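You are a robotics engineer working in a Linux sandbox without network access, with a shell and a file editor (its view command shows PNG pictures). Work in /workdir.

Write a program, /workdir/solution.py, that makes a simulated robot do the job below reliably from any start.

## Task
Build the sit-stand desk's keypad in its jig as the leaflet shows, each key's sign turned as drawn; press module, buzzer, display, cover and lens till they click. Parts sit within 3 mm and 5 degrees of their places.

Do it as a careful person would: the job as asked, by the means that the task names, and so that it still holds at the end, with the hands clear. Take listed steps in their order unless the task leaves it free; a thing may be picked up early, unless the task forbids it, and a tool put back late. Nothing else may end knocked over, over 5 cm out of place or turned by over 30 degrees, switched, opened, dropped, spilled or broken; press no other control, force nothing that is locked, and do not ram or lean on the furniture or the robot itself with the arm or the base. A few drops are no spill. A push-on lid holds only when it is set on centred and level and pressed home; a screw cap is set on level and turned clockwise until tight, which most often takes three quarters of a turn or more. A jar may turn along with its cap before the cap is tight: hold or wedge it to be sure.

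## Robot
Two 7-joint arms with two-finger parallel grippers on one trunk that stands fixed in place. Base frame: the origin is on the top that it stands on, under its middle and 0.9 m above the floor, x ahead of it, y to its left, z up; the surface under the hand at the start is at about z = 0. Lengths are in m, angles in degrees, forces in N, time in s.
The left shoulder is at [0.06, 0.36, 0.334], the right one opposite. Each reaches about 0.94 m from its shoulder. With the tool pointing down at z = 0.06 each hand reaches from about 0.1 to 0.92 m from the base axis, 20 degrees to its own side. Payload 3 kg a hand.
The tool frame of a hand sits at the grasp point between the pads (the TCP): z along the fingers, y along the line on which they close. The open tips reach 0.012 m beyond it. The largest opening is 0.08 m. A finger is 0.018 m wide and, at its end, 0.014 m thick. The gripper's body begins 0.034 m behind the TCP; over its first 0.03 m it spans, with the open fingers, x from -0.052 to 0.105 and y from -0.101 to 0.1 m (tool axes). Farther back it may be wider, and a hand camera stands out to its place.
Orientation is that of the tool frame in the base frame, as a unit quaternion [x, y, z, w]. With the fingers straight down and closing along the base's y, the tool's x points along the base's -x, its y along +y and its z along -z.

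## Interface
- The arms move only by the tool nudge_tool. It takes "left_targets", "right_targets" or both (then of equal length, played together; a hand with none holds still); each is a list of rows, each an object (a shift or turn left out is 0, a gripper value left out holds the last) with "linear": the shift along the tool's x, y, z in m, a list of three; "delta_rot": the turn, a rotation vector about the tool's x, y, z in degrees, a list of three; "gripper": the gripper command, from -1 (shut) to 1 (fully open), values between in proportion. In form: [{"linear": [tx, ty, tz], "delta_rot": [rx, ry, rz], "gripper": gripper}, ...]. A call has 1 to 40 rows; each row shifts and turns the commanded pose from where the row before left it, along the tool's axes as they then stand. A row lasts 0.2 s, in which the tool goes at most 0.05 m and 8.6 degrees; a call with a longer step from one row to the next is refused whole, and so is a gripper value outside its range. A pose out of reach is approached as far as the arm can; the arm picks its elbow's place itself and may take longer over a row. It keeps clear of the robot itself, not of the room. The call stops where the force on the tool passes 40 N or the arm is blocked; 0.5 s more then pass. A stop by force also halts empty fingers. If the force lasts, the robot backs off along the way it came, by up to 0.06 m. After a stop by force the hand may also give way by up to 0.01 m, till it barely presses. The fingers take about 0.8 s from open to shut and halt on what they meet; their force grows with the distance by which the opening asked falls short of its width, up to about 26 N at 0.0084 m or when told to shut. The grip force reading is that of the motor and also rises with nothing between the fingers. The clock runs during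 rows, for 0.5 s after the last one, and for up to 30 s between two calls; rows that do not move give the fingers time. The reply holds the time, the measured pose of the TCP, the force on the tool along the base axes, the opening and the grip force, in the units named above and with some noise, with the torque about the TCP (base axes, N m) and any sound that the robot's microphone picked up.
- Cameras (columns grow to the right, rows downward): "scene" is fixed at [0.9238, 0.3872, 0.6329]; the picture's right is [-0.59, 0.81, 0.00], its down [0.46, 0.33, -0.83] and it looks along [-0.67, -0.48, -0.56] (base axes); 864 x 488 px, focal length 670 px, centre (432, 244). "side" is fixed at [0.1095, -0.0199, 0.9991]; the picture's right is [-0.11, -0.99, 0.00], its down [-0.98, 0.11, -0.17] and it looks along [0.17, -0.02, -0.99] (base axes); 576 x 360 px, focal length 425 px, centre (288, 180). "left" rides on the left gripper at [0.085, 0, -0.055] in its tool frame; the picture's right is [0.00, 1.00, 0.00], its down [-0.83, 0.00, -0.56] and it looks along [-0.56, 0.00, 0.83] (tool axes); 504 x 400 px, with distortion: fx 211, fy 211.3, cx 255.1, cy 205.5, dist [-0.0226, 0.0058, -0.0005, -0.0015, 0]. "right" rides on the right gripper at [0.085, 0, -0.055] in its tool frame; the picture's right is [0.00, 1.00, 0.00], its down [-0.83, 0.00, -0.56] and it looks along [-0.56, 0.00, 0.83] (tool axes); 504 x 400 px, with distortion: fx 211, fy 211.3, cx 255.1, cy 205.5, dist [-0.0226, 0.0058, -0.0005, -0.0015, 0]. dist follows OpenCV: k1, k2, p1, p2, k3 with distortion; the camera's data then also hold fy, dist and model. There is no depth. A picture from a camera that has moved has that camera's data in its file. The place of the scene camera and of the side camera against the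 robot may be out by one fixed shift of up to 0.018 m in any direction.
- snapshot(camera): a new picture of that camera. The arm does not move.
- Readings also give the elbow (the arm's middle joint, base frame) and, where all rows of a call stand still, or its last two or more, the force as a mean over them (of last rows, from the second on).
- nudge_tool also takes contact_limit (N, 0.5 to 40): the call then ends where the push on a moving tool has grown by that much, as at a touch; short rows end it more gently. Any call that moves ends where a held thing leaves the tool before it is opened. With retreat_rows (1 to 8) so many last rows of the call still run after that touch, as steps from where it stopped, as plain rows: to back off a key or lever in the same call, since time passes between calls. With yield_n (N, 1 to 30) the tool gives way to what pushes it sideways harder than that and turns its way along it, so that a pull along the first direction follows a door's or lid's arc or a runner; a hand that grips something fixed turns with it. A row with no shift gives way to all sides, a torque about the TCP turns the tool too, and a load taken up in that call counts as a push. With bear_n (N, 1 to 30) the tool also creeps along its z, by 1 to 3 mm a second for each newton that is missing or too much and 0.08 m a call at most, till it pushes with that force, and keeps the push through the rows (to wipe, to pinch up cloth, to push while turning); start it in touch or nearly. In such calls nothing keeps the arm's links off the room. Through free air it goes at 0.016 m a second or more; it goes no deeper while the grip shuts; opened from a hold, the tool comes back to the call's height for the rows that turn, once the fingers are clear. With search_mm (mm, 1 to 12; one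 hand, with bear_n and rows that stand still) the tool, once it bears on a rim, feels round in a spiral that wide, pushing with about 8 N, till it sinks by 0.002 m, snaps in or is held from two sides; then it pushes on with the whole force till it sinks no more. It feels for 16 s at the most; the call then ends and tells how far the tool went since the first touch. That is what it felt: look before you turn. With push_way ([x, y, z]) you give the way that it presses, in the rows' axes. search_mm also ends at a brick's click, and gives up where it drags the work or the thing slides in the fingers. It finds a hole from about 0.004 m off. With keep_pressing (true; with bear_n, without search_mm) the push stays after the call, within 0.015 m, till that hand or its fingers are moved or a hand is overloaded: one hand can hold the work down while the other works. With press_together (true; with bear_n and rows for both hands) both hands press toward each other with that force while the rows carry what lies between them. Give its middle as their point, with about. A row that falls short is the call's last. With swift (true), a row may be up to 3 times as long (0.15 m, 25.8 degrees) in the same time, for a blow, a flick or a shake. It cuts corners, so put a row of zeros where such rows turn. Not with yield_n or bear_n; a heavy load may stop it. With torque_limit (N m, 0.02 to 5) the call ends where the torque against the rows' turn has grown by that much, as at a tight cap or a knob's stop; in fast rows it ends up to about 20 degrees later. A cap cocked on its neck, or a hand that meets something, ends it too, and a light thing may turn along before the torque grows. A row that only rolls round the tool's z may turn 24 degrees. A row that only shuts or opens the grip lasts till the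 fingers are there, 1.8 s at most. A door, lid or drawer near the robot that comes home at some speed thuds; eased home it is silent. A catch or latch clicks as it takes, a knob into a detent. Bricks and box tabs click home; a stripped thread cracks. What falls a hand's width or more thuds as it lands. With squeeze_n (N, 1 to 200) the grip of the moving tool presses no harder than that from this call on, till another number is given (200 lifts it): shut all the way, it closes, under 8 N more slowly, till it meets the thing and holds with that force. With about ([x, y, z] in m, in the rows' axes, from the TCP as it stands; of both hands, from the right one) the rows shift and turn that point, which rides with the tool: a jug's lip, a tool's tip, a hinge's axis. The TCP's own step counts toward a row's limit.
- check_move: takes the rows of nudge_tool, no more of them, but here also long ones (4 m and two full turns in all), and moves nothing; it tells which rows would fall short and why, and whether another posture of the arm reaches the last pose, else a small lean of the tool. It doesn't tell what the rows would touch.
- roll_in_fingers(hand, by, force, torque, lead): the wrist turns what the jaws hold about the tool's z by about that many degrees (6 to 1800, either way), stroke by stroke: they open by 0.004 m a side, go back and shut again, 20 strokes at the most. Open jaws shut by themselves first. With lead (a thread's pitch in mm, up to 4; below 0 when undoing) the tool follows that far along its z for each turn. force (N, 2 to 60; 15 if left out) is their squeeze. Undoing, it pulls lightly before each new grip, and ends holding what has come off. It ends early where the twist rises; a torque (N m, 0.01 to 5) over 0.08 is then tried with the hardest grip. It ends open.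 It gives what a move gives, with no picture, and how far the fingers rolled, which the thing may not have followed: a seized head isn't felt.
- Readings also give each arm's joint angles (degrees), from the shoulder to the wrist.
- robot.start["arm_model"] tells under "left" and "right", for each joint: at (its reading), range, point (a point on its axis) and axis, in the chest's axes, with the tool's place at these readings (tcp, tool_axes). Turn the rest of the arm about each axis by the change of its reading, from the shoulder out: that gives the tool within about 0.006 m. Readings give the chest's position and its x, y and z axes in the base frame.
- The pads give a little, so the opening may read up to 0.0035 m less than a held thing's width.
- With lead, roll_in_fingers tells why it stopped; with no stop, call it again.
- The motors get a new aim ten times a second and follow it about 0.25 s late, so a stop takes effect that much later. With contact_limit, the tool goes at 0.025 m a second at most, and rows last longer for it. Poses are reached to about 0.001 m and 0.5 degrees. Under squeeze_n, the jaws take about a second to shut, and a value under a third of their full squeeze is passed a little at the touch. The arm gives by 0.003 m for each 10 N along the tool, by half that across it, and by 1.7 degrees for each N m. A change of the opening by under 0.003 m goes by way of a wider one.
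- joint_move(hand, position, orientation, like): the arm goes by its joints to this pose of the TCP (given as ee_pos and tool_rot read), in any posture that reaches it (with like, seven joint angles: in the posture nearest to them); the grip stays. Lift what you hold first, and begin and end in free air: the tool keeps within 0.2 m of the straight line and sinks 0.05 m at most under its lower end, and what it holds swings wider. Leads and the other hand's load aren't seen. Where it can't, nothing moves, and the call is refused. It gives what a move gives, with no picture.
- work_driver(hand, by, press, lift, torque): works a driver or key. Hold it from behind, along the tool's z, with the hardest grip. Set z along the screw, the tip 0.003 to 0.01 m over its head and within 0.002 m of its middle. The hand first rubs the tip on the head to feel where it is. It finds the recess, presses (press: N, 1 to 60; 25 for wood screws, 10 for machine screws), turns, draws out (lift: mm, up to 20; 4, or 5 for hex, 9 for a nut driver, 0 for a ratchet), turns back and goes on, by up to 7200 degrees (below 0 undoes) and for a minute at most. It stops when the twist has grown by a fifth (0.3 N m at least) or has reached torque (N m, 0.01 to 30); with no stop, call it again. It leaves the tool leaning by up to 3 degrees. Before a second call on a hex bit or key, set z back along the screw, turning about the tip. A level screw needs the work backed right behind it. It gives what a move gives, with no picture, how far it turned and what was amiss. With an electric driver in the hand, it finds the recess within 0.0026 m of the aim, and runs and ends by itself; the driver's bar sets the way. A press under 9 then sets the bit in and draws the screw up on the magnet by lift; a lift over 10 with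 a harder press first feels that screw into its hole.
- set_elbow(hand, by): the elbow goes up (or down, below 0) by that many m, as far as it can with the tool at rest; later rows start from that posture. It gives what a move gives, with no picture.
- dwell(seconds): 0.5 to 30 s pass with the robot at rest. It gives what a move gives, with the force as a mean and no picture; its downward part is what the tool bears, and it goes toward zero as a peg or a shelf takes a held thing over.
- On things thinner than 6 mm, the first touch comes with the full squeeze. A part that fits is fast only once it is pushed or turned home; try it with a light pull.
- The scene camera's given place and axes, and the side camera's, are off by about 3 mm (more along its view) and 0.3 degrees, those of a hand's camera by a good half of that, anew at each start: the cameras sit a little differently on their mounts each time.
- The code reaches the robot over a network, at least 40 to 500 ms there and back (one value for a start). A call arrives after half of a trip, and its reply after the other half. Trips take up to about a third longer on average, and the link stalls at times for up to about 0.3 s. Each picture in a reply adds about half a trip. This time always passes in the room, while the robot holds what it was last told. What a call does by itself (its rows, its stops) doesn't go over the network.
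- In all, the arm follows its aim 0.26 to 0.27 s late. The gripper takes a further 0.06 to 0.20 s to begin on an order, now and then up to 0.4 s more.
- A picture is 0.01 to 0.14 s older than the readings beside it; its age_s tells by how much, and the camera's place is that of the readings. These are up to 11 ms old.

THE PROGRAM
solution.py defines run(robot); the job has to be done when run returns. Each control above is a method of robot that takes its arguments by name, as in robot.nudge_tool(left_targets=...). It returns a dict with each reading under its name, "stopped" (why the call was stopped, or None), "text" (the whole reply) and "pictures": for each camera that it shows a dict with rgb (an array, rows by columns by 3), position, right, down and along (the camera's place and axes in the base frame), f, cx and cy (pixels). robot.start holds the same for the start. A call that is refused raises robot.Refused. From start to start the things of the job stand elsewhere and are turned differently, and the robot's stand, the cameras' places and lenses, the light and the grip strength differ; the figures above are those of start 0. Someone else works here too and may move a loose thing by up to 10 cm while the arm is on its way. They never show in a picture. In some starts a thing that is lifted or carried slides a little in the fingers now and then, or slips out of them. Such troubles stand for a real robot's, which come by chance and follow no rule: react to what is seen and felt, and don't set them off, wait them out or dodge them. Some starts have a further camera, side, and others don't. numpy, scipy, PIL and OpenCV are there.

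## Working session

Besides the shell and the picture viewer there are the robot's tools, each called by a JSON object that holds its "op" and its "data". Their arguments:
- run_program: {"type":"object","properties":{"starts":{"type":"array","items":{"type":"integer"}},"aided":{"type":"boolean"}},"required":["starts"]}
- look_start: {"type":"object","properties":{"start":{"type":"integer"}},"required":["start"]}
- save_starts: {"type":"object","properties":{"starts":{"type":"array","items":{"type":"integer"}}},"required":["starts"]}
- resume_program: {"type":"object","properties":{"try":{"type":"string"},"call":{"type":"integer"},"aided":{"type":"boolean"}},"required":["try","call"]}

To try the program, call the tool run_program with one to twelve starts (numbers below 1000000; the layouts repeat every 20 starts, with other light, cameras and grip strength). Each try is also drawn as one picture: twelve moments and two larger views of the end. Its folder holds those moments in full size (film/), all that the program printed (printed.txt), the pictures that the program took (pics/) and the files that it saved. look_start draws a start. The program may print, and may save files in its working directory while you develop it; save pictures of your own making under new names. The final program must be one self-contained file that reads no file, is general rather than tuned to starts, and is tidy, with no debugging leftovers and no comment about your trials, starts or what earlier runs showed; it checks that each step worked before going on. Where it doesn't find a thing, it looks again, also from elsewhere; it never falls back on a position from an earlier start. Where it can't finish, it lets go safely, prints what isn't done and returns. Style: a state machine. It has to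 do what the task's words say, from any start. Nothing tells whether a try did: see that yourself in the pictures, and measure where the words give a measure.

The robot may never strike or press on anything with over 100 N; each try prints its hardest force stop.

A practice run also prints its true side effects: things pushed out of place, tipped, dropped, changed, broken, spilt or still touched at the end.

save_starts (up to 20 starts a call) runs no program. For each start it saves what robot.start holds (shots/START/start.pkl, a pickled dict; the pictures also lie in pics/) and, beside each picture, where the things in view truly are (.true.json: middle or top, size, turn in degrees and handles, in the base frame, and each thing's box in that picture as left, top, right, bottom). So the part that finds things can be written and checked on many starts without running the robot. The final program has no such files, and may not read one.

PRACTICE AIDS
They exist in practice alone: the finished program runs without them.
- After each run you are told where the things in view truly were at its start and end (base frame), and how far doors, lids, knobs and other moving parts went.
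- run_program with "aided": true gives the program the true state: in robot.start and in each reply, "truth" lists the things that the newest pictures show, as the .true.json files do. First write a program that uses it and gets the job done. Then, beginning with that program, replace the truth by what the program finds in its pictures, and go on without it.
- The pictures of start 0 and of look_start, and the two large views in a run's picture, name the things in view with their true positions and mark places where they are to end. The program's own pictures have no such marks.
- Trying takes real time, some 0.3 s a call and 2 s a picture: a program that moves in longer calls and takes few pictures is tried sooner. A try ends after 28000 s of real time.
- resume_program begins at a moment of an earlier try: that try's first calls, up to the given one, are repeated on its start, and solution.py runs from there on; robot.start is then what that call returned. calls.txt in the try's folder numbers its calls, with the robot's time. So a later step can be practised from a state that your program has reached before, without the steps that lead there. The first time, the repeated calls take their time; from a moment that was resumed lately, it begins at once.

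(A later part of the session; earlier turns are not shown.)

{"op": "run_program", "data": {"starts": [20,21,22,23,24,25,26,27,28,29,30,31], "aided": true}}

```text
start 20: the program ran to its end; ended at 1213 s after 898 calls; force stops 0; side effects: none; picture: runs/018_start20/film.png
truly, at the start (base frame, m): circuit board middle [0.43, 0.085, 0.019], turned -90.0 degrees; key dome middle [0.428, -0.05, 0.013], turned -112.0 degrees; key dome middle [0.367, 0.257, 0.013], turned 53.0 degrees; key dome middle [0.262, 0.181, 0.013], turned 91.0 degrees; key dome middle [0.305, 0.059, 0.013], turned -161.0 degrees; key frame middle [0.214, 0.258, 0.013], turned -15.0 degrees; arrow keycap middle [0.327, -0.077, 0.016], turned -171.0 degrees; arrow keycap middle [0.2, -0.346, 0.016], turned -29.0 degrees; sit keycap middle [0.341, -0.143, 0.016], turned 82.0 degrees; stand keycap middle [0.358, -0.005, 0.016], turned 141.0 degrees; radio module middle [0.336, 0.106, 0.013], turned -151.0 degrees; buzzer middle [0.368, 0.151, 0.013], turned -95.0 degrees; height display middle [0.284, 0.107, 0.013], turned -11.0 degrees; keypad cover middle [0.453, -0.18, 0.015], turned 87.0 degrees; display lens middle [0.34, -0.312, 0.019], turned -90.0 degrees; spray bottle trigger middle [0.689, 0.221, 0.225], turned to -0.0 degrees (shut 0.0, open 20.0)
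truly, at the end (base frame, m): circuit board middle [0.251, -0.051, 0.017], turned -90.0 degrees; key dome middle [0.252, -0.062, 0.021], turned -112.0 degrees; key dome middle [0.251, -0.097, 0.021], turned 52.0 degrees; key dome middle [0.251, -0.131, 0.021], turned 91.0 degrees; key dome middle [0.252, -0.028, 0.021], turned -101.0 degrees; key frame middle [0.251, -0.079, 0.021], turned -90.0 degrees; arrow keycap middle [0.251, -0.028, 0.03], turned -90.0 degrees; arrow keycap middle [0.251, -0.062, 0.03], turned 89.0 degrees; sit keycap middle [0.251, -0.096, 0.03], turned -91.0 degrees; stand keycap middle [0.25, -0.13, 0.03], turned -90.0 degrees; radio module middle [0.237, 0.039, 0.021], turned -90.0 degrees; buzzer middle [0.237, 0.007, 0.021], turned -97.0 degrees; height display middle [0.261, 0.017, 0.021], turned -90.0 degrees; keypad cover middle [0.251, -0.05, 0.023], turned -91.0 degrees; display lens middle [0.262, 0.018, 0.031], turned -91.0 degrees; sponge middle [0.43, 0.41, 0.016]
truly, parts that move: spray bottle trigger turns from 0 (shut) to 20 (open) degrees: -0 at the start, -0 to -0 on the way, -0 at the end
circuit board: stopped in row 6 (right hand): the held thing left the tool; the commanded pose is now the meas
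key frame: stopped in row 1 (right hand): the held thing left the tool; the commanded pose is now the measured
The keypad is built.

start 21: the program ran to its end; ended at 795 s after 839 calls; force stops 0; side effects: none; picture: runs/018_start21/film.png
truly, at the start (base frame, m): circuit board middle [0.43, 0.185, 0.019], turned -90.0 degrees; key dome middle [0.239, 0.281, 0.013], turned 90.0 degrees; key dome middle [0.389, 0.057, 0.013], turned -119.0 degrees; key dome middle [0.374, 0.006, 0.013], turned -109.0 degrees; key dome middle [0.337, 0.246, 0.013], turned 18.0 degrees; key frame middle [0.245, 0.359, 0.013], turned -174.0 degrees; arrow keycap middle [0.353, -0.052, 0.016], turned -42.0 degrees; arrow keycap middle [0.265, -0.31, 0.008], turned -172.0 degrees; sit keycap middle [0.428, 0.052, 0.016], turned -103.0 degrees; stand keycap middle [0.371, -0.112, 0.016], turned 26.0 degrees; radio module middle [0.339, 0.107, 0.013], turned 54.0 degrees; buzzer middle [0.325, 0.045, 0.013], turned 61.0 degrees; height display middle [0.29, -0.084, 0.013], turned -5.0 degrees; keypad cover middle [0.43, -0.085, 0.015], turned -90.0 degrees; display lens middle [0.34, -0.212, 0.019], turned -90.0 degrees; spray bottle trigger middle [0.73, 0.375, 0.225], turned to -0.0 degrees (shut 0.0, open 20.0)
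truly, at the end (base frame, m): circuit board middle [0.251, 0.049, 0.017], turned -90.0 degrees; key dome middle [0.251, -0.031, 0.021], turned 61.0 degrees; key dome middle [0.251, 0.037, 0.021], turned -163.0 degrees; key dome middle [0.25, 0.071, 0.021], turned -168.0 degrees; key dome middle [0.251, 0.003, 0.021], turned 17.0 degrees; key frame middle [0.251, 0.021, 0.021], turned 90.0 degrees; arrow keycap middle [0.251, 0.072, 0.03], turned -90.0 degrees; arrow keycap middle [0.251, 0.038, 0.03], turned 90.0 degrees; sit keycap middle [0.251, 0.004, 0.03], turned -90.0 degrees; stand keycap middle [0.251, -0.03, 0.03], turned -90.0 degrees; radio module middle [0.235, 0.138, 0.021], turned 91.0 degrees; buzzer middle [0.236, 0.106, 0.021], turned 58.0 degrees; height display middle [0.26, 0.117, 0.021], turned 91.0 degrees; keypad cover middle [0.251, 0.049, 0.023], turned -90.0 degrees; display lens middle [0.26, 0.117, 0.031], turned -90.0 degrees; sponge middle [0.43, 0.51, 0.016]
truly, parts that move: spray bottle trigger turns from 0 (shut) to 20 (open) degrees: -0 at the start, -0 to -0 on the way, -0 at the end
radio module: it has slid in the fingers
radio module: it has slid in the fingers
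The keypad is built.

start 22: the program ran to its end; ended at 651 s after 2874 calls; force stops 0; side effects: none; picture: runs/018_start22/film.png
truly, at the start (base frame, m): circuit board middle [0.38, 0.235, 0.019], turned -90.0 degrees; key dome middle [0.333, 0.448, 0.005], turned 134.0 degrees; key dome middle [0.45, 0.312, 0.005], turned -81.0 degrees; key dome middle [0.149, 0.058, 0.013], turned -95.0 degrees; key dome middle [0.224, 0.349, 0.013], turned -51.0 degrees; key frame middle [0.312, 0.146, 0.013], turned -88.0 degrees; arrow keycap middle [0.433, 0.092, 0.014], turned -77.0 degrees; arrow keycap middle [0.203, -0.136, 0.016], turned -179.0 degrees; sit keycap middle [0.244, -0.158, 0.016], turned 94.0 degrees; stand keycap middle [0.302, -0.054, 0.016], turned -180.0 degrees; radio module middle [0.271, 0.401, 0.013], turned 32.0 degrees; buzzer middle [0.292, 0.285, 0.013], turned 61.0 degrees; height display middle [0.313, 0.337, 0.013], turned 129.0 degrees; keypad cover middle [0.376, -0.137, 0.015], turned -82.0 degrees; display lens middle [0.29, -0.162, 0.019], turned -90.0 degrees; sponge middle [0.38, 0.56, 0.016]
truly, at the end (base frame, m): circuit board middle [0.201, 0.101, 0.017], turned -90.0 degrees; key dome middle [0.333, 0.449, 0.005], turned 134.0 degrees; key dome middle [0.45, 0.312, 0.005], turned -81.0 degrees; key dome middle [0.149, 0.058, 0.013], turned -95.0 degrees; key dome middle [0.224, 0.349, 0.013], turned -51.0 degrees; key frame middle [0.312, 0.146, 0.013], turned -88.0 degrees; arrow keycap middle [0.433, 0.092, 0.014], turned -77.0 degrees; arrow keycap middle [0.203, -0.136, 0.016], turned -179.0 degrees; sit keycap middle [0.244, -0.158, 0.016], turned 94.0 degrees; stand keycap middle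 [0.302, -0.054, 0.016], turned -180.0 degrees; radio module middle [0.187, 0.19, 0.021], turned 90.0 degrees; buzzer middle [0.187, 0.158, 0.021], turned 61.0 degrees; height display middle [0.211, 0.169, 0.021], turned -90.0 degrees; keypad cover middle [0.376, -0.137, 0.015], turned -82.0 degrees; display lens middle [0.29, -0.162, 0.019], turned -90.0 degrees; sponge middle [0.38, 0.56, 0.016]
Preparing: stopped in row 32 (left hand): the arm was blocked (arm near the robot's body); the commanded pose 
Not done: key dome, key dome, key dome, key dome, key frame, arrow key, arrow key, sit key, stand key, cover,

start 23: the program ran to its end; ended at 780 s after 752 calls; force stops 0; side effects: none; picture: runs/018_start23/film.png
truly, at the start (base frame, m): circuit board middle [0.43, 0.185, 0.019], turned -90.0 degrees; key dome middle [0.316, 0.346, 0.013], turned 17.0 degrees; key dome middle [0.198, 0.29, 0.013], turned 20.0 degrees; key dome middle [0.358, 0.322, 0.013], turned -6.0 degrees; key dome middle [0.216, 0.203, 0.013], turned -14.0 degrees; key frame middle [0.331, 0.059, 0.013], turned -84.0 degrees; arrow keycap middle [0.359, -0.063, 0.016], turned 19.0 degrees; arrow keycap middle [0.243, -0.186, 0.016], turned -34.0 degrees; sit keycap middle [0.357, -0.156, 0.016], turned 152.0 degrees; stand keycap middle [0.38, -0.301, 0.008], turned 65.0 degrees; radio module middle [0.39, 0.328, 0.013], turned 58.0 degrees; buzzer middle [0.271, 0.321, 0.013], turned -55.0 degrees; height display middle [0.281, 0.191, 0.013], turned 37.0 degrees; keypad cover middle [0.43, -0.085, 0.015], turned -90.0 degrees; display lens middle [0.34, -0.212, 0.019], turned -90.0 degrees; spray bottle trigger middle [0.699, 0.339, 0.225], turned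 to -0.0 degrees (shut 0.0, open 20.0)
truly, at the end (base frame, m): circuit board middle [0.251, 0.05, 0.017], turned -90.0 degrees; key dome middle [0.252, 0.004, 0.021], turned 16.0 degrees; key dome middle [0.251, -0.03, 0.021], turned 6.0 degrees; key dome middle [0.251, 0.039, 0.021], turned -96.0 degrees; key dome middle [0.251, 0.072, 0.021], turned -89.0 degrees; key frame middle [0.251, 0.022, 0.021], turned -90.0 degrees; arrow keycap middle [0.251, 0.039, 0.03], turned 90.0 degrees; arrow keycap middle [0.251, 0.073, 0.03], turned -90.0 degrees; sit keycap middle [0.251, 0.005, 0.03], turned -90.0 degrees; stand keycap middle [0.251, -0.029, 0.03], turned -90.0 degrees; radio module middle [0.236, 0.139, 0.022], turned 90.0 degrees; buzzer middle [0.236, 0.107, 0.021], turned -26.0 degrees; height display middle [0.261, 0.118, 0.021], turned 90.0 degrees; keypad cover middle [0.25, 0.05, 0.023], turned -90.0 degrees; display lens middle [0.26, 0.118, 0.031], turned -89.0 degrees; sponge middle [0.43, 0.51, 0.016]
truly, parts that move: spray bottle trigger turns from 0 (shut) to 20 (open) degrees: -0 at the start, -0 to -0 on the way, -0 at the end
The keypad is built.

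start 24: the program ran to its end; ended at 576 s after 548 calls; force stops 0; side effects: none; picture: runs/018_start24/film.png
truly, at the start (base frame, m): circuit board middle [0.43, 0.185, 0.019], turned -90.0 degrees; key dome middle [0.485, 0.055, 0.005], turned 66.0 degrees; key dome middle [0.328, 0.373, 0.008], turned 175.0 degrees; key dome middle [0.311, 0.316, 0.013], turned 12.0 degrees; key dome middle [0.199, 0.191, 0.013], turned 62.0 degrees; key frame middle [0.339, 0.051, 0.013], turned 113.0 degrees; arrow keycap middle [0.277, -0.365, 0.008], turned -51.0 degrees; arrow keycap middle [0.358, -0.072, 0.016], turned -56.0 degrees; sit keycap middle [0.332, -0.144, 0.016], turned -178.0 degrees; stand keycap middle [0.27, -0.274, 0.013], turned -121.0 degrees; radio module middle [0.309, 0.175, 0.013], turned -16.0 degrees; buzzer middle [0.494, 0.127, 0.005], turned -168.0 degrees; height display middle [0.372, 0.369, 0.011], turned -94.0 degrees; keypad cover middle [0.443, -0.096, 0.015], turned 89.0 degrees; display lens middle [0.34, -0.212, 0.019], turned -90.0 degrees; spray bottle trigger middle [0.742, 0.386, 0.225], turned to -0.0 degrees (shut 0.0, open 20.0)
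truly, at the end (base frame, m): circuit board middle [0.25, 0.051, 0.017], turned -90.0 degrees; key dome middle [0.485, 0.055, 0.005], turned 66.0 degrees; key dome middle [0.328, 0.373, 0.008], turned 175.0 degrees; key dome middle [0.311, 0.316, 0.013], turned 12.0 degrees; key dome middle [0.199, 0.191, 0.013], turned 62.0 degrees; key frame middle [0.339, 0.051, 0.013], turned 113.0 degrees; arrow keycap middle [0.277, -0.365, 0.008], turned -51.0 degrees; arrow keycap middle [0.358, -0.072, 0.016], turned -56.0 degrees; sit keycap middle [0.332, -0.144, 0.016], turned -178.0 degrees; stand keycap middle [0.27, -0.274, 0.013], turned -121.0 degrees; radio module middle [0.235, 0.14, 0.021], turned -90.0 degrees; buzzer middle [0.357, 0.182, 0.014], turned 179.0 degrees; height display middle [0.372, 0.369, 0.011], turned -94.0 degrees; keypad cover middle [0.443, -0.096, 0.015], turned 89.0 degrees; display lens middle [0.34, -0.212, 0.019], turned -90.0 degrees; blue assembly board middle [0.335, 0.05, 0.008], turned -90.0 degrees
truly, parts that move: spray bottle trigger turns from 0 (shut) to 20 (open) degrees: -0 at the start, -0 to -0 on the way, -0 at the end
buzzer: the fingers met something on the way down
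buzzer: the fingers met something on the way down
buzzer: no free way for the hand
buzzer: no free way for the hand
buzzer: no free way for the hand
The buzzer is not to be found.
Not done: buzzer, display, key dome, key dome, key dome, key dome, key frame, arrow key, arrow key, sit key, s

start 25: the program ran to its end; ended at 356 s after 393 calls; force stops 0; side effects: none; picture: runs/018_start25/film.png
truly, at the start (base frame, m): circuit board middle [0.43, 0.185, 0.019], turned -90.0 degrees; key dome middle [0.204, 0.194, 0.013], turned 24.0 degrees; key dome middle [0.389, 0.358, 0.013], turned 143.0 degrees; key dome middle [0.334, 0.373, 0.008], turned 176.0 degrees; key dome middle [0.487, 0.233, 0.005], turned -4.0 degrees; key frame middle [0.342, 0.106, 0.013], turned -72.0 degrees; arrow keycap middle [0.344, -0.034, 0.016], turned -127.0 degrees; arrow keycap middle [0.276, -0.185, 0.016], turned 10.0 degrees; sit keycap middle [0.222, -0.268, 0.014], turned 72.0 degrees; stand keycap middle [0.305, -0.308, 0.008], turned -161.0 degrees; radio module middle [0.488, 0.201, 0.005], turned 59.0 degrees; buzzer middle [0.34, 0.24, 0.013], turned 48.0 degrees; height display middle [0.4, 0.315, 0.013], turned -175.0 degrees; keypad cover middle [0.44, -0.148, 0.015], turned -100.0 degrees; display lens middle [0.34, -0.212, 0.019], turned -90.0 degrees; keypad leaflet middle [0.635, 0.093, 0.133], turned -94.0 degrees
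truly, at the end (base frame, m): circuit board middle [0.25, 0.051, 0.017], turned -90.0 degrees; key dome middle [0.204, 0.194, 0.013], turned 24.0 degrees; key dome middle [0.389, 0.358, 0.013], turned 143.0 degrees; key dome middle [0.334, 0.373, 0.008], turned 176.0 degrees; key dome middle [0.487, 0.233, 0.005], turned -4.0 degrees; key frame middle [0.342, 0.106, 0.013], turned -71.0 degrees; arrow keycap middle [0.344, -0.034, 0.016], turned -127.0 degrees; arrow keycap middle [0.276, -0.185, 0.016], turned 10.0 degrees; sit keycap middle [0.222, -0.268, 0.014], turned 72.0 degrees; stand keycap middle [0.305, -0.308, 0.008], turned -161.0 degrees; radio module middle [0.488, 0.201, 0.005], turned 59.0 degrees; buzzer middle [0.34, 0.24, 0.013], turned 48.0 degrees; height display middle [0.4, 0.315, 0.013], turned -174.0 degrees; keypad cover middle [0.44, -0.148, 0.015], turned -100.0 degrees; display lens middle [0.34, -0.212, 0.019], turned -90.0 degrees; sponge middle [0.43, 0.51, 0.016]
truly, parts that move: spray bottle trigger turns from 0 (shut) to 20 (open) degrees: -0 at the start, -0 to -0 on the way, -0 at the end
radio module: there is no way to take it
radio module: there is no way to take it
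radio module: there is no way to take it
radio module: there is no way to take it
The radio module is not to be found.
Not done: radio module, buzzer, display, key dome, key dome, key dome, key dome, key frame, arrow key, arrow k

start 26: the program ran to its end; ended at 879 s after 724 calls; force stops 1, the hardest at 40 N; side effects: none; picture: runs/018_start26/film.png
truly, at the start (base frame, m): circuit board middle [0.43, 0.085, 0.019], turned -90.0 degrees; key dome middle [0.205, 0.174, 0.013], turned 42.0 degrees; key dome middle [0.342, 0.33, 0.005], turned 96.0 degrees; key dome middle [0.383, 0.205, 0.013], turned 71.0 degrees; key dome middle [0.304, 0.227, 0.013], turned 159.0 degrees; key frame middle [0.355, 0.036, 0.013], turned -85.0 degrees; arrow keycap middle [0.432, -0.338, 0.016], turned 27.0 degrees; arrow keycap middle [0.295, -0.285, 0.016], turned 97.0 degrees; sit keycap middle [0.331, -0.201, 0.016], turned -117.0 degrees; stand keycap middle [0.348, -0.439, 0.008], turned 126.0 degrees; radio module middle [0.375, -0.141, 0.013], turned 121.0 degrees; buzzer middle [0.484, 0.109, 0.005], turned 84.0 degrees; height display middle [0.201, 0.246, 0.013], turned -120.0 degrees; keypad cover middle [0.43, -0.185, 0.015], turned -90.0 degrees; display lens middle [0.34, -0.312, 0.019], turned -90.0 degrees; spray bottle trigger middle [0.671, 0.258, 0.225], turned to -0.0 degrees (shut 0.0, open 20.0)
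truly, at the end (base frame, m): circuit board middle [0.251, -0.05, 0.017], turned -90.0 degrees; key dome middle [0.251, -0.028, 0.021], turned -33.0 degrees; key dome middle [0.251, -0.13, 0.021], turned 97.0 degrees; key dome middle [0.251, -0.096, 0.021], turned -4.0 degrees; key dome middle [0.251, -0.062, 0.021], turned 159.0 degrees; key frame middle [0.251, -0.079, 0.021], turned -90.0 degrees; arrow keycap middle [0.251, -0.028, 0.03], turned -90.0 degrees; arrow keycap middle [0.251, -0.062, 0.03], turned 90.0 degrees; sit keycap middle [0.251, -0.096, 0.03], turned -90.0 degrees; stand keycap middle [0.251, -0.13, 0.03], turned -90.0 degrees; radio module middle [0.236, 0.039, 0.021], turned -90.0 degrees; buzzer middle [0.236, 0.007, 0.021], turned -8.0 degrees; height display middle [0.261, 0.018, 0.021], turned -89.0 degrees; keypad cover middle [0.25, -0.05, 0.023], turned -90.0 degrees; display lens middle [0.26, 0.018, 0.032], turned -90.0 degrees; sponge middle [0.43, 0.41, 0.016]
truly, parts that move: spray bottle trigger turns from 0 (shut) to 20 (open) degrees: -0 at the start, -0 to -0 on the way, -0 at the end
buzzer: it has slid in the fingers
The keypad is built.

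start 27: the program ran to its end; ended at 899 s after 761 calls; force stops 0; side effects: none; picture: runs/018_start27/film.png
truly, at the start (base frame, m): circuit board middle [0.43, 0.185, 0.019], turned -90.0 degrees; key dome middle [0.3, 0.326, 0.013], turned -1.0 degrees; key dome middle [0.23, 0.3, 0.013], turned 38.0 degrees; key dome middle [0.335, -0.039, 0.013], turned -34.0 degrees; key dome middle [0.186, 0.233, 0.008], turned 90.0 degrees; key frame middle [0.354, 0.171, 0.013], turned -90.0 degrees; arrow keycap middle [0.252, -0.312, 0.008], turned 136.0 degrees; arrow keycap middle [0.216, -0.266, 0.015], turned 161.0 degrees; sit keycap middle [0.26, -0.195, 0.016], turned 103.0 degrees; stand keycap middle [0.365, -0.123, 0.016], turned -40.0 degrees; radio module middle [0.267, 0.351, 0.013], turned 152.0 degrees; buzzer middle [0.355, 0.293, 0.013], turned 46.0 degrees; height display middle [0.339, 0.378, 0.009], turned 19.0 degrees; keypad cover middle [0.43, -0.085, 0.015], turned -90.0 degrees; display lens middle [0.34, -0.212, 0.019], turned -90.0 degrees; spray bottle trigger middle [0.707, 0.34, 0.225], turned to -0.0 degrees (shut 0.0, open 20.0)
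truly, at the end (base frame, m): circuit board middle [0.249, 0.049, 0.017], turned -90.0 degrees; key dome middle [0.25, 0.037, 0.021], turned 29.0 degrees; key dome middle [0.25, 0.003, 0.021], turned 11.0 degrees; key dome middle [0.249, 0.071, 0.021], turned 27.0 degrees; key dome middle [0.249, -0.031, 0.021], turned -173.0 degrees; key frame middle [0.249, 0.021, 0.021], turned -90.0 degrees; arrow keycap middle [0.25, 0.072, 0.03], turned -90.0 degrees; arrow keycap middle [0.25, 0.038, 0.03], turned 89.0 degrees; sit keycap middle [0.249, 0.003, 0.03], turned -91.0 degrees; stand keycap middle [0.249, -0.03, 0.03], turned -90.0 degrees; radio module middle [0.235, 0.138, 0.021], turned 90.0 degrees; buzzer middle [0.235, 0.106, 0.021], turned -44.0 degrees; height display middle [0.259, 0.117, 0.021], turned -90.0 degrees; keypad cover middle [0.25, 0.05, 0.023], turned -91.0 degrees; display lens middle [0.26, 0.118, 0.032], turned -91.0 degrees; sponge middle [0.43, 0.51, 0.016]
truly, parts that move: spray bottle trigger turns from 0 (shut) to 20 (open) degrees: -0 at the start, -0 to -0 on the way, -0 at the end
radio module: it has slid in the fingers
The keypad is built.

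start 28: the program ran to its end; ended at 886 s after 805 calls; force stops 0; side effects: none; picture: runs/018_start28/film.png
truly, at the start (base frame, m): circuit board middle [0.43, 0.085, 0.019], turned -90.0 degrees; key dome middle [0.457, 0.213, 0.013], turned -174.0 degrees; key dome middle [0.199, -0.063, 0.013], turned 103.0 degrees; key dome middle [0.305, -0.185, 0.013], turned -25.0 degrees; key dome middle [0.348, 0.23, 0.013], turned -56.0 degrees; key frame middle [0.34, -0.015, 0.013], turned -90.0 degrees; arrow keycap middle [0.394, -0.318, 0.016], turned -75.0 degrees; arrow keycap middle [0.229, -0.191, 0.016], turned -102.0 degrees; sit keycap middle [0.314, -0.143, 0.016], turned 27.0 degrees; stand keycap middle [0.214, -0.234, 0.016], turned -90.0 degrees; radio module middle [0.362, -0.151, 0.013], turned 16.0 degrees; buzzer middle [0.196, 0.177, 0.013], turned 38.0 degrees; height display middle [0.298, 0.275, 0.01], turned 55.0 degrees; keypad cover middle [0.422, -0.147, 0.015], turned 93.0 degrees; display lens middle [0.34, -0.312, 0.019], turned -90.0 degrees; spray bottle trigger middle [0.741, 0.254, 0.225], turned to -0.0 degrees (shut 0.0, open 20.0)
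truly, at the end (base frame, m): circuit board middle [0.251, -0.049, 0.017], turned -90.0 degrees; key dome middle [0.25, -0.095, 0.021], turned 97.0 degrees; key dome middle [0.251, -0.027, 0.021], turned 10.0 degrees; key dome middle [0.251, -0.062, 0.021], turned -26.0 degrees; key dome middle [0.25, -0.129, 0.021], turned -57.0 degrees; key frame middle [0.25, -0.079, 0.021], turned -91.0 degrees; arrow keycap middle [0.25, -0.062, 0.03], turned 89.0 degrees; arrow keycap middle [0.251, -0.028, 0.03], turned -91.0 degrees; sit keycap middle [0.249, -0.096, 0.03], turned -91.0 degrees; stand keycap middle [0.249, -0.13, 0.03], turned -90.0 degrees; radio module middle [0.237, 0.04, 0.021], turned 89.0 degrees; height display middle [0.261, 0.019, 0.021], turned 90.0 degrees; keypad cover middle [0.25, -0.05, 0.023], turned -90.0 degrees; display lens middle [0.261, 0.018, 0.031], turned -90.0 degrees; sponge middle [0.43, 0.41, 0.016]; blue microfibre cloth middle [0.609, -0.55, 0.009]
truly, parts that move: spray bottle trigger turns from 0 (shut) to 20 (open) degrees: -0 at the start, -0 to -0 on the way, -0 at the end
radio module: it has slid in the fingers
radio module: it has slid in the fingers
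radio module: it has slid in the fingers
The keypad is built.

start 29: the program ran to its end; ended at 977 s after 877 calls; force stops 1, the hardest at 40 N; side effects: none; picture: runs/018_start29/film.png
truly, at the start (base frame, m): circuit board middle [0.43, 0.185, 0.019], turned -90.0 degrees; key dome middle [0.255, 0.424, 0.005], turned 177.0 degrees; key dome middle [0.236, 0.326, 0.013], turned 95.0 degrees; key dome middle [0.263, 0.245, 0.013], turned -157.0 degrees; key dome middle [0.316, 0.213, 0.013], turned 83.0 degrees; key frame middle [0.34, 0.085, 0.013], turned -90.0 degrees; arrow keycap middle [0.26, -0.368, 0.008], turned 107.0 degrees; arrow keycap middle [0.234, -0.236, 0.016], turned 12.0 degrees; sit keycap middle [0.315, -0.026, 0.016], turned 101.0 degrees; stand keycap middle [0.28, -0.211, 0.016], turned 26.0 degrees; radio module middle [0.391, 0.322, 0.013], turned -148.0 degrees; buzzer middle [0.502, 0.267, 0.005], turned 118.0 degrees; height display middle [0.339, 0.353, 0.013], turned -133.0 degrees; keypad cover middle [0.43, -0.085, 0.015], turned -90.0 degrees; display lens middle [0.34, -0.212, 0.019], turned -90.0 degrees; spray bottle trigger middle [0.693, 0.392, 0.225], turned to -0.0 degrees (shut 0.0, open 20.0)
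truly, at the end (base frame, m): circuit board middle [0.251, 0.049, 0.017], turned -90.0 degrees; key dome middle [0.255, 0.424, 0.005], turned 177.0 degrees; key dome middle [0.236, 0.326, 0.013], turned 95.0 degrees; key dome middle [0.263, 0.245, 0.013], turned -157.0 degrees; key dome middle [0.316, 0.213, 0.013], turned 83.0 degrees; key frame middle [0.34, 0.085, 0.013], turned -90.0 degrees; arrow keycap middle [0.26, -0.368, 0.008], turned 107.0 degrees; arrow keycap middle [0.234, -0.236, 0.016], turned 12.0 degrees; sit keycap middle [0.315, -0.026, 0.016], turned 101.0 degrees; stand keycap middle [0.28, -0.211, 0.016], turned 26.0 degrees; radio module middle [0.236, 0.138, 0.021], turned 90.0 degrees; buzzer middle [0.339, -0.121, 0.014], turned 90.0 degrees; height display middle [0.339, 0.353, 0.013], turned -133.0 degrees; keypad cover middle [0.43, -0.085, 0.015], turned -90.0 degrees; display lens middle [0.34, -0.212, 0.019], turned -90.0 degrees; sponge middle [0.43, 0.51, 0.016]
truly, parts that move: spray bottle trigger turns from 0 (shut) to 20 (open) degrees: -0 at the start, -0 to -0 on the way, -0 at the end
buzzer: stopped in row 5 (left hand): the force on the tool passed its limit at 40 N (the readings are from af
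The buzzer is not to be found.
Not done: buzzer, display, key dome, key dome, key dome, key dome, key frame, arrow key, arrow key, sit key, s

start 30: the program ran to its end; ended at 634 s after 591 calls; force stops 0; side effects: none; picture: runs/018_start30/film.png
truly, at the start (base frame, m): circuit board middle [0.38, 0.235, 0.019], turned -90.0 degrees; key dome middle [0.434, 0.077, 0.005], turned 59.0 degrees; key dome middle [0.358, 0.379, 0.013], turned -106.0 degrees; key dome middle [0.27, 0.033, 0.013], turned -2.0 degrees; key dome middle [0.326, 0.267, 0.013], turned -58.0 degrees; key frame middle [0.29, 0.135, 0.013], turned -90.0 degrees; arrow keycap middle [0.225, -0.174, 0.016], turned 89.0 degrees; arrow keycap middle [0.273, -0.265, 0.008], turned 151.0 degrees; sit keycap middle [0.212, -0.22, 0.013], turned 99.0 degrees; stand keycap middle [0.264, -0.085, 0.016], turned -15.0 degrees; radio module middle [0.182, 0.342, 0.013], turned 139.0 degrees; buzzer middle [0.157, 0.397, 0.013], turned 131.0 degrees; height display middle [0.167, 0.246, 0.013], turned 105.0 degrees; keypad cover middle [0.388, -0.169, 0.015], turned -75.0 degrees; display lens middle [0.29, -0.162, 0.019], turned -90.0 degrees; spray bottle trigger middle [0.617, 0.383, 0.225], turned to -0.0 degrees (shut 0.0, open 20.0)
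truly, at the end (base frame, m): circuit board middle [0.2, 0.101, 0.017], turned -90.0 degrees; key dome middle [0.434, 0.077, 0.005], turned 59.0 degrees; key dome middle [0.358, 0.379, 0.013], turned -107.0 degrees; key dome middle [0.27, 0.033, 0.013], turned -2.0 degrees; key dome middle [0.326, 0.267, 0.013], turned -58.0 degrees; key frame middle [0.287, 0.186, 0.013], turned -89.0 degrees; arrow keycap middle [0.225, -0.174, 0.016], turned 89.0 degrees; arrow keycap middle [0.273, -0.265, 0.008], turned 151.0 degrees; sit keycap middle [0.212, -0.221, 0.013], turned 99.0 degrees; stand keycap middle [0.264, -0.085, 0.016], turned -16.0 degrees; radio module middle [0.186, 0.19, 0.021], turned 89.0 degrees; buzzer middle [0.157, 0.397, 0.013], turned 131.0 degrees; height display middle [0.167, 0.246, 0.013], turned 105.0 degrees; keypad cover middle [0.388, -0.169, 0.015], turned -75.0 degrees; display lens middle [0.29, -0.162, 0.019], turned -90.0 degrees; sponge middle [0.38, 0.56, 0.016]
truly, parts that move: spray bottle trigger turns from 0 (shut) to 20 (open) degrees: -0 at the start, -0 to -0 on the way, -0 at the end
Preparing: stopped in row 30 (left hand): the arm was blocked (arm near the robot's body); the commanded pose 
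buzzer: there is no way to take it
buzzer: there is no way to take it
buzzer: there is no way to take it
buzzer: there is no way to take it
buzzer: there is no way to take it
The buzzer is not to be found.
Not done: buzzer, display, key dome, key dome, key dome, key dome, key frame, arrow key, arrow key, sit key, s

start 31: the program ran to its end; ended at 768 s after 788 calls; force stops 0; side effects: none; picture: runs/018_start31/film.png
truly, at the start (base frame, m): circuit board middle [0.43, 0.085, 0.019], turned -90.0 degrees; key dome middle [0.222, 0.204, 0.013], turned 178.0 degrees; key dome middle [0.343, -0.106, 0.013], turned -127.0 degrees; key dome middle [0.406, -0.051, 0.013], turned 105.0 degrees; key dome middle [0.359, 0.122, 0.013], turned -64.0 degrees; key frame middle [0.34, -0.015, 0.013], turned -90.0 degrees; arrow keycap middle [0.293, -0.321, 0.016], turned 91.0 degrees; arrow keycap middle [0.188, -0.312, 0.014], turned -19.0 degrees; sit keycap middle [0.414, -0.32, 0.016], turned -157.0 degrees; stand keycap middle [0.301, -0.226, 0.016], turned -166.0 degrees; radio module middle [0.229, 0.239, 0.013], turned 162.0 degrees; buzzer middle [0.306, 0.146, 0.013], turned -77.0 degrees; height display middle [0.22, 0.329, 0.005], turned -18.0 degrees; keypad cover middle [0.43, -0.185, 0.015], turned -90.0 degrees; display lens middle [0.34, -0.312, 0.019], turned -90.0 degrees; spray bottle middle [0.657, 0.332, 0.135], turned 137.0 degrees
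truly, at the end (base frame, m): circuit board middle [0.25, -0.05, 0.017], turned -90.0 degrees; key dome middle [0.222, 0.204, 0.013], turned 178.0 degrees; key dome middle [0.343, -0.106, 0.013], turned -127.0 degrees; key dome middle [0.406, -0.051, 0.013], turned 105.0 degrees; key dome middle [0.359, 0.122, 0.013], turned -64.0 degrees; key frame middle [0.34, -0.015, 0.013], turned -90.0 degrees; arrow keycap middle [0.293, -0.321, 0.016], turned 91.0 degrees; arrow keycap middle [0.188, -0.312, 0.014], turned -19.0 degrees; sit keycap middle [0.414, -0.32, 0.016], turned -157.0 degrees; stand keycap middle [0.355, 0.201, 0.016], turned -179.0 degrees; radio module middle [0.229, 0.239, 0.013], turned 162.0 degrees; buzzer middle [0.306, 0.146, 0.013], turned -77.0 degrees; height display middle [0.22, 0.329, 0.005], turned -18.0 degrees; keypad cover middle [0.43, -0.185, 0.015], turned -90.0 degrees; display lens middle [0.34, -0.312, 0.019], turned -90.0 degrees; sponge middle [0.43, 0.41, 0.016]
circuit board: stopped in row 8 (right hand): the held thing left the tool; the commanded pose is now the meas
circuit board: there is no way to take it
circuit board: there is no way to take it
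circuit board: there is no way to take it
circuit board: there is no way to take it
circuit board: there is no way to take it
circuit board: there is no way to take it
circuit board: there is no way to take it
circuit board: there is no way to take it
circuit board: there is no way to take it
circuit board: there is no way to take it
circuit board: there is no way to take it
circuit board: there is no way to take it
Not done: circuit board, radio module, buzzer, display, key dome, key dome, key dome, key dome, key frame, arr
```

```bash
cd /workdir && python3 dev/summ.py 018 | cut -c1-900
```

```text
== 018_start20 real s 1382 cpu s 74 calls 898
  survey 162, board/r 113 [L21 INSPE2 CARRY2 RECOV1 SEARC1 L36:stopped in row 6 (right hand): the held thing le], module/l 126 [L64 SEARC1], buzzer/l 44, display/l 44, dome/l 44, dome/l 43, dome/l 51 w1, dome/l 46, frame/r 115 w1 [L238 INSPE3 CARRY2 RECOV1 SEARC1 L262:stopped in row 1 (right hand): the held thing le], arrow/r 43, arrow/r 85 w1 [L318 INSPE2 LAY_D1], sit/l 62 w1, stand/l 50 w1, cover/r 115 w2 [L409 INSPE2 LAY_D1], lens/r 62 [L461 PRESS1], survey 0 [L494  L496:The keypad is built.]
== 018_start21 real s 1183 cpu s 63 calls 839
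  survey 113, board/r 56, module/r 81 [L41 INSPE3 CARRY3 LAY_D2 L57:it has slid in the fingers; L75:it has slid in the fingers], buzzer/r 31, display/r 33, dome/r 38 w1, dome/r 38 w1, dome/r 30, dome/r 29, frame/r 40 w1, arrow/r 35 w1, arrow/l 88 w1 [L309 SEARC1], sit/l 38 w1, stand/l 39 w1, cover/l 44 w1, lens/l 58 w2 [L425 PRESS1], survey 0 [L462  L464:The keypad is built.]
== 018_start22 real s 1506 cpu s 171 calls 2874
  survey 175 [L1 SURVE2 RECOV1 L6:stopped in row 32 (left hand): the arm was block], board/l 58, module/r 45 c10, buzzer/r 31 c6, display/r 34, dome/l 53 c2158 [L143 INSPE30 LAY_D1 L2409:key dome, key dome, key dome, key dome, key fram]
== 018_start23 real s 1022 cpu s 59 calls 752
  survey 117, board/r 55, module/l 45, buzzer/r 42, display/r 58 [L95 INSPE2 LAY_D1], dome/r 39 w1, dome/l 41, dome/l 34, dome/l 54 [L207 INSPE2 LAY_D1], frame/l 34, arrow/l 31, arrow/l 37 w1, sit/l 38 w1, stand/r 46 w1, cover/r 44, lens/r 59 w2 [L410 PRESS1], survey 0 [L447  L449:The keypad is built.]
== 018_start24 real s 641 cpu s 46 calls 548
  survey 177, board/r 75, module/r 57, buzzer/l 256 c286 [L73 INSPE3 RECOV5 LAY_D1 SEARC5 L82:the fingers met something on the way down; L94:the fingers met something on the way down; L222:no free way for the hand; L309:no free way for the hand; L398:no free way for the hand]
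== 018_start25 real s 516 cpu s 77 calls 393
  survey 114, board/r 59, module/l 179 [L42 RECOV4 SEARC5 L44:there is no way to take it; L52:there is no way to take it; L58:there is no way to take it; L64:there is no way to take it; L68:The radio module is not to be found.]
== 018_start26 real s 1138 cpu s 61 calls 724
  survey 139, board/r 63, module/r 42, buzzer/l 80 [L67 INSPE2 CARRY2 LAY_D1 L84:it has slid in the fingers], display/r 51, dome/r 40, dome/r 39, dome/l 45, dome/l 42, frame/l 42, arrow/r 54 w1, arrow/l 54 w1 c6, sit/l 34, stand/r 52 w1, cover/r 53 w1, lens/r 41, survey 0 [L426  L428:The keypad is built.]
== 018_start27 real s 1199 cpu s 60 calls 761
  survey 137, board/r 65, module/r 68 [L42 INSPE2 CARRY2 LAY_D1 L58:it has slid in the fingers], buzzer/l 49, display/l 41, dome/l 37, dome/r 48, dome/r 35, dome/r 76 [L204 INSPE2 LAY_D1 SEARC1], frame/r 40, arrow/l 55 w1, arrow/l 74 w1 [L302 INSPE2 LAY_D1], sit/l 48 w1, stand/l 35, cover/l 47, lens/l 38, survey 0 [L449  L451:The keypad is built.]
== 018_start28 real s 1131 cpu s 60 calls 805
  survey 131, board/r 61, module/r 124 [L42 INSPE4 CARRY4 LAY_D3 L58:it has slid in the fingers; L76:it has slid in the fingers; L94:it has slid in the fingers], buzzer/r 37, display/r 37, dome/r 37, dome/r 35, dome/l 43, dome/l 34, frame/l 37, arrow/l 34, arrow/r 56 w2, sit/r 48 w1 [L349 INSPE2], stand/l 50 w1 c8, cover/l 47, lens/r 67 [L445 PRESS1], survey 0 [L479  L481:The keypad is built.]
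== 018_start29 real s 1092 cpu s 71 calls 877
  survey 149, board/r 66, module/l 61 [L42 INSPE2], buzzer/l 696 c35 [L72 INSPE10 LAY_D7 SEARC14 RECOV1 L248:stopped in row 5 (left hand): the force on the t; L252:The buzzer is not to be found.; L254:buzzer, display, key dome, key dome, key dome, k]
== 018_start30 real s 739 cpu s 60 calls 591
  survey 234 [L1 SURVE2 RECOV1 L6:stopped in row 30 (left hand): the arm was block], board/l 66, module/r 88 c22 [L50 INSPE2 LAY_D1], buzzer/l 246 c24 [L111 RECOV5 SEARC5 L117:there is no way to take it; L127:there is no way to take it; L137:there is no way to take it; L149:there is no way to take it; L161:there is no way to take it]
== 018_start31 real s 989 cpu s 154 calls 788
  survey 128, board/l 631 [L21 INSPE6 RECOV12 SEARC12 LAY_D1 L36:stopped in row 8 (right hand): the held thing le; L42:there is no way to take it; L48:there is no way to take it; L54:there is no way to take it; L64:there is no way to take it]
```

```bash
cd /workdir && sed -n 21,63p runs/018_start20/log.txt | cut -c1-170; echo ------; sed -n 21,56p runs/018_start31/log.txt | cut -c1-170
```

```text
NEXT_STEP #126 t=161.8 cpu=35 right 
CHOOSE_GRASP #126 t=161.8 cpu=35 right circuit board
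   plan right circuit board direct cost 0.6 open 64 grasp 429.85 84.70 28.04 -0.00 0.00 90.14
INSPECT #128 t=161.8 cpu=35 right circuit board
   measure circuit board 429.95 84.96 16.74 0.01 0.00 -90.13 0.87 moved 0.4 2
CHOOSE_GRASP #136 t=200.8 cpu=36 right circuit board
   plan right circuit board direct cost -1.2 open 64 grasp 429.95 84.96 27.74 0.01 0.00 89.87
PICK #138 t=200.8 cpu=36 right circuit board
   feel True  {'limit': 4, 'step': 0.004} 431.00 85.20 34.00 0.32 -0.00 89.84 [-0.1, -0.7, 0.4]
   settle [0.3, -0.5, -0.0] 0.5
   feel True  {'limit': 4} 430.10 85.40 28.00 -0.41 -0.24 89.84 [-0.4, -0.4, 0.0]
   closed 49.3
   feel True  {'limit': 8, 'step': 0.004} 430.00 86.70 39.30 -0.41 -0.08 89.84 [-0.2, 0.2, -0.6]
CARRY #145 t=213.7 cpu=36 right circuit board
   [147 nudge] stopped in row 6 (right hand): the held thing left the tool; the commanded pose is now the measured one
PRINT circuit board: stopped in row 6 (right hand): the held thing left the tool; the commanded pose is now the measured one
RECOVER #147 t=216.2 cpu=36 right circuit board
CHOOSE_GRASP #150 t=221.1 cpu=36 right circuit board
SEARCH #150 t=221.1 cpu=36 right circuit board
   vanished stand key 358.37 -4.81 9.14 0.00 -0.00 141.53
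   vanished radio module 336.15 106.04 8.76 -0.00 -0.00 30.96
   found circuit board 346.99 23.77 23.03 -3.69 -4.30 -94.18 0.76
   found stand key 345.94 83.98 38.05 -4.75 -89.87 86.97 0.49
CHOOSE_GRASP #158 t=228.0 cpu=43 right circuit board
   plan right circuit board direct cost 0.2 open 64 grasp 346.16 24.47 33.98 -3.69 -4.30 85.82
INSPECT #160 t=228.0 cpu=43 right circuit board
   measure circuit board 346.58 23.81 23.87 -2.51 -3.04 -94.11 0.85 moved 0.9 2
CHOOSE_GRASP #168 t=244.3 cpu=44 right circuit board
   plan right circuit board direct cost -1.3 open 64 grasp 345.99 24.29 34.85 -2.51 -3.04 85.89
PICK #170 t=244.3 cpu=44 right circuit board
   feel True  {'limit': 4, 'step': 0.004} 345.60 25.30 42.90 -2.62 -3.07 85.94 [0.5, 0.5, 0.5]
   settle [0.9, -0.3, 0.1] 0.2
   feel True  {'limit': 4} 345.90 24.40 34.70 -2.62 -3.07 85.94 [0.5, -0.1, -0.2]
   closed 49.4
   feel True  {'limit': 8, 'step': 0.004} 346.00 24.50 46.20 -2.62 -3.07 85.87 [-0.3, 0.2, -0.6]
CARRY #177 t=257.1 cpu=44 right circuit board
   inhand [0.1, 0.3, -0.6] [-0.0, 0.2, 0.1] 0.90 283
   inhand [0.0, 0.3, -0.6] [-0.0, 0.2, 0.1] 0.90 283
INSERT #180 t=259.7 cpu=44 right circuit board
   settle [-0.5, -0.4, -0.2] 0.2
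   feel False   0.95 -0.64 2.14 -0.08 -0.14 -0.14 [0.0, -0.6, -0.4]
CHECK #187 t=271.1 cpu=44 right circuit board
   placed circuit board 0.83 -0.18 -0.40 0.55 0.07 0.33 0.86 2
------
NEXT_STEP #126 t=128.0 cpu=35 right 
CHOOSE_GRASP #126 t=128.0 cpu=35 right circuit board
   plan right circuit board direct cost 0.6 open 64 grasp 430.19 84.85 28.12 0.00 0.00 90.34
INSPECT #128 t=128.0 cpu=35 right circuit board
   measure circuit board 430.43 84.98 17.03 -0.01 0.00 -89.75 0.87 moved 0.3 2
CHOOSE_GRASP #136 t=163.2 cpu=35 right circuit board
   plan right circuit board direct cost -1.2 open 64 grasp 430.43 84.98 28.03 -0.01 0.00 90.25
PICK #138 t=163.2 cpu=35 right circuit board
   feel True  {'limit': 4, 'step': 0.004} 430.30 85.60 35.90 -0.24 0.08 90.32 [-0.8, 0.2, -0.5]
   settle [-0.1, -0.5, 0.1] 0.3
   feel True  {'limit': 4} 430.30 83.90 27.70 0.16 -0.16 90.40 [-0.2, 0.2, -0.5]
   closed 49.1
   feel True  {'limit': 8, 'step': 0.004} 430.60 83.80 39.70 0.40 0.24 90.16 [-0.6, -0.3, 0.4]
CARRY #145 t=173.6 cpu=35 right circuit board
   [147 nudge] stopped in row 8 (right hand): the held thing left the tool; the commanded pose is now the measured one
PRINT circuit board: stopped in row 8 (right hand): the held thing left the tool; the commanded pose is now the measured one
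RECOVER #147 t=177.0 cpu=35 right circuit board
CHOOSE_GRASP #150 t=181.3 cpu=35 right circuit board
SEARCH #150 t=181.3 cpu=35 right circuit board
   found circuit board 251.00 -49.44 15.50 0.00 0.00 -90.17 0.75
CHOOSE_GRASP #158 t=186.3 cpu=39 right circuit board
PRINT circuit board: there is no way to take it
RECOVER #158 t=186.3 cpu=41 right circuit board
CHOOSE_GRASP #159 t=193.3 cpu=41 right circuit board
SEARCH #159 t=193.3 cpu=41 right circuit board
   found circuit board 251.06 -49.82 14.78 -0.08 0.07 -90.21 0.79
CHOOSE_GRASP #234 t=246.8 cpu=53 left circuit board
PRINT circuit board: there is no way to take it
RECOVER #234 t=246.8 cpu=55 left circuit board
CHOOSE_GRASP #235 t=260.7 cpu=55 left circuit board
SEARCH #235 t=260.7 cpu=55 left circuit board
   found circuit board 250.69 -49.58 15.57 0.00 0.00 -89.72 0.78
CHOOSE_GRASP #309 t=311.4 cpu=65 right circuit board
PRINT circuit board: there is no way to take it
RECOVER #309 t=311.4 cpu=67 right circuit board
CHOOSE_GRASP #310 t=324.5 cpu=67 right circuit board
```

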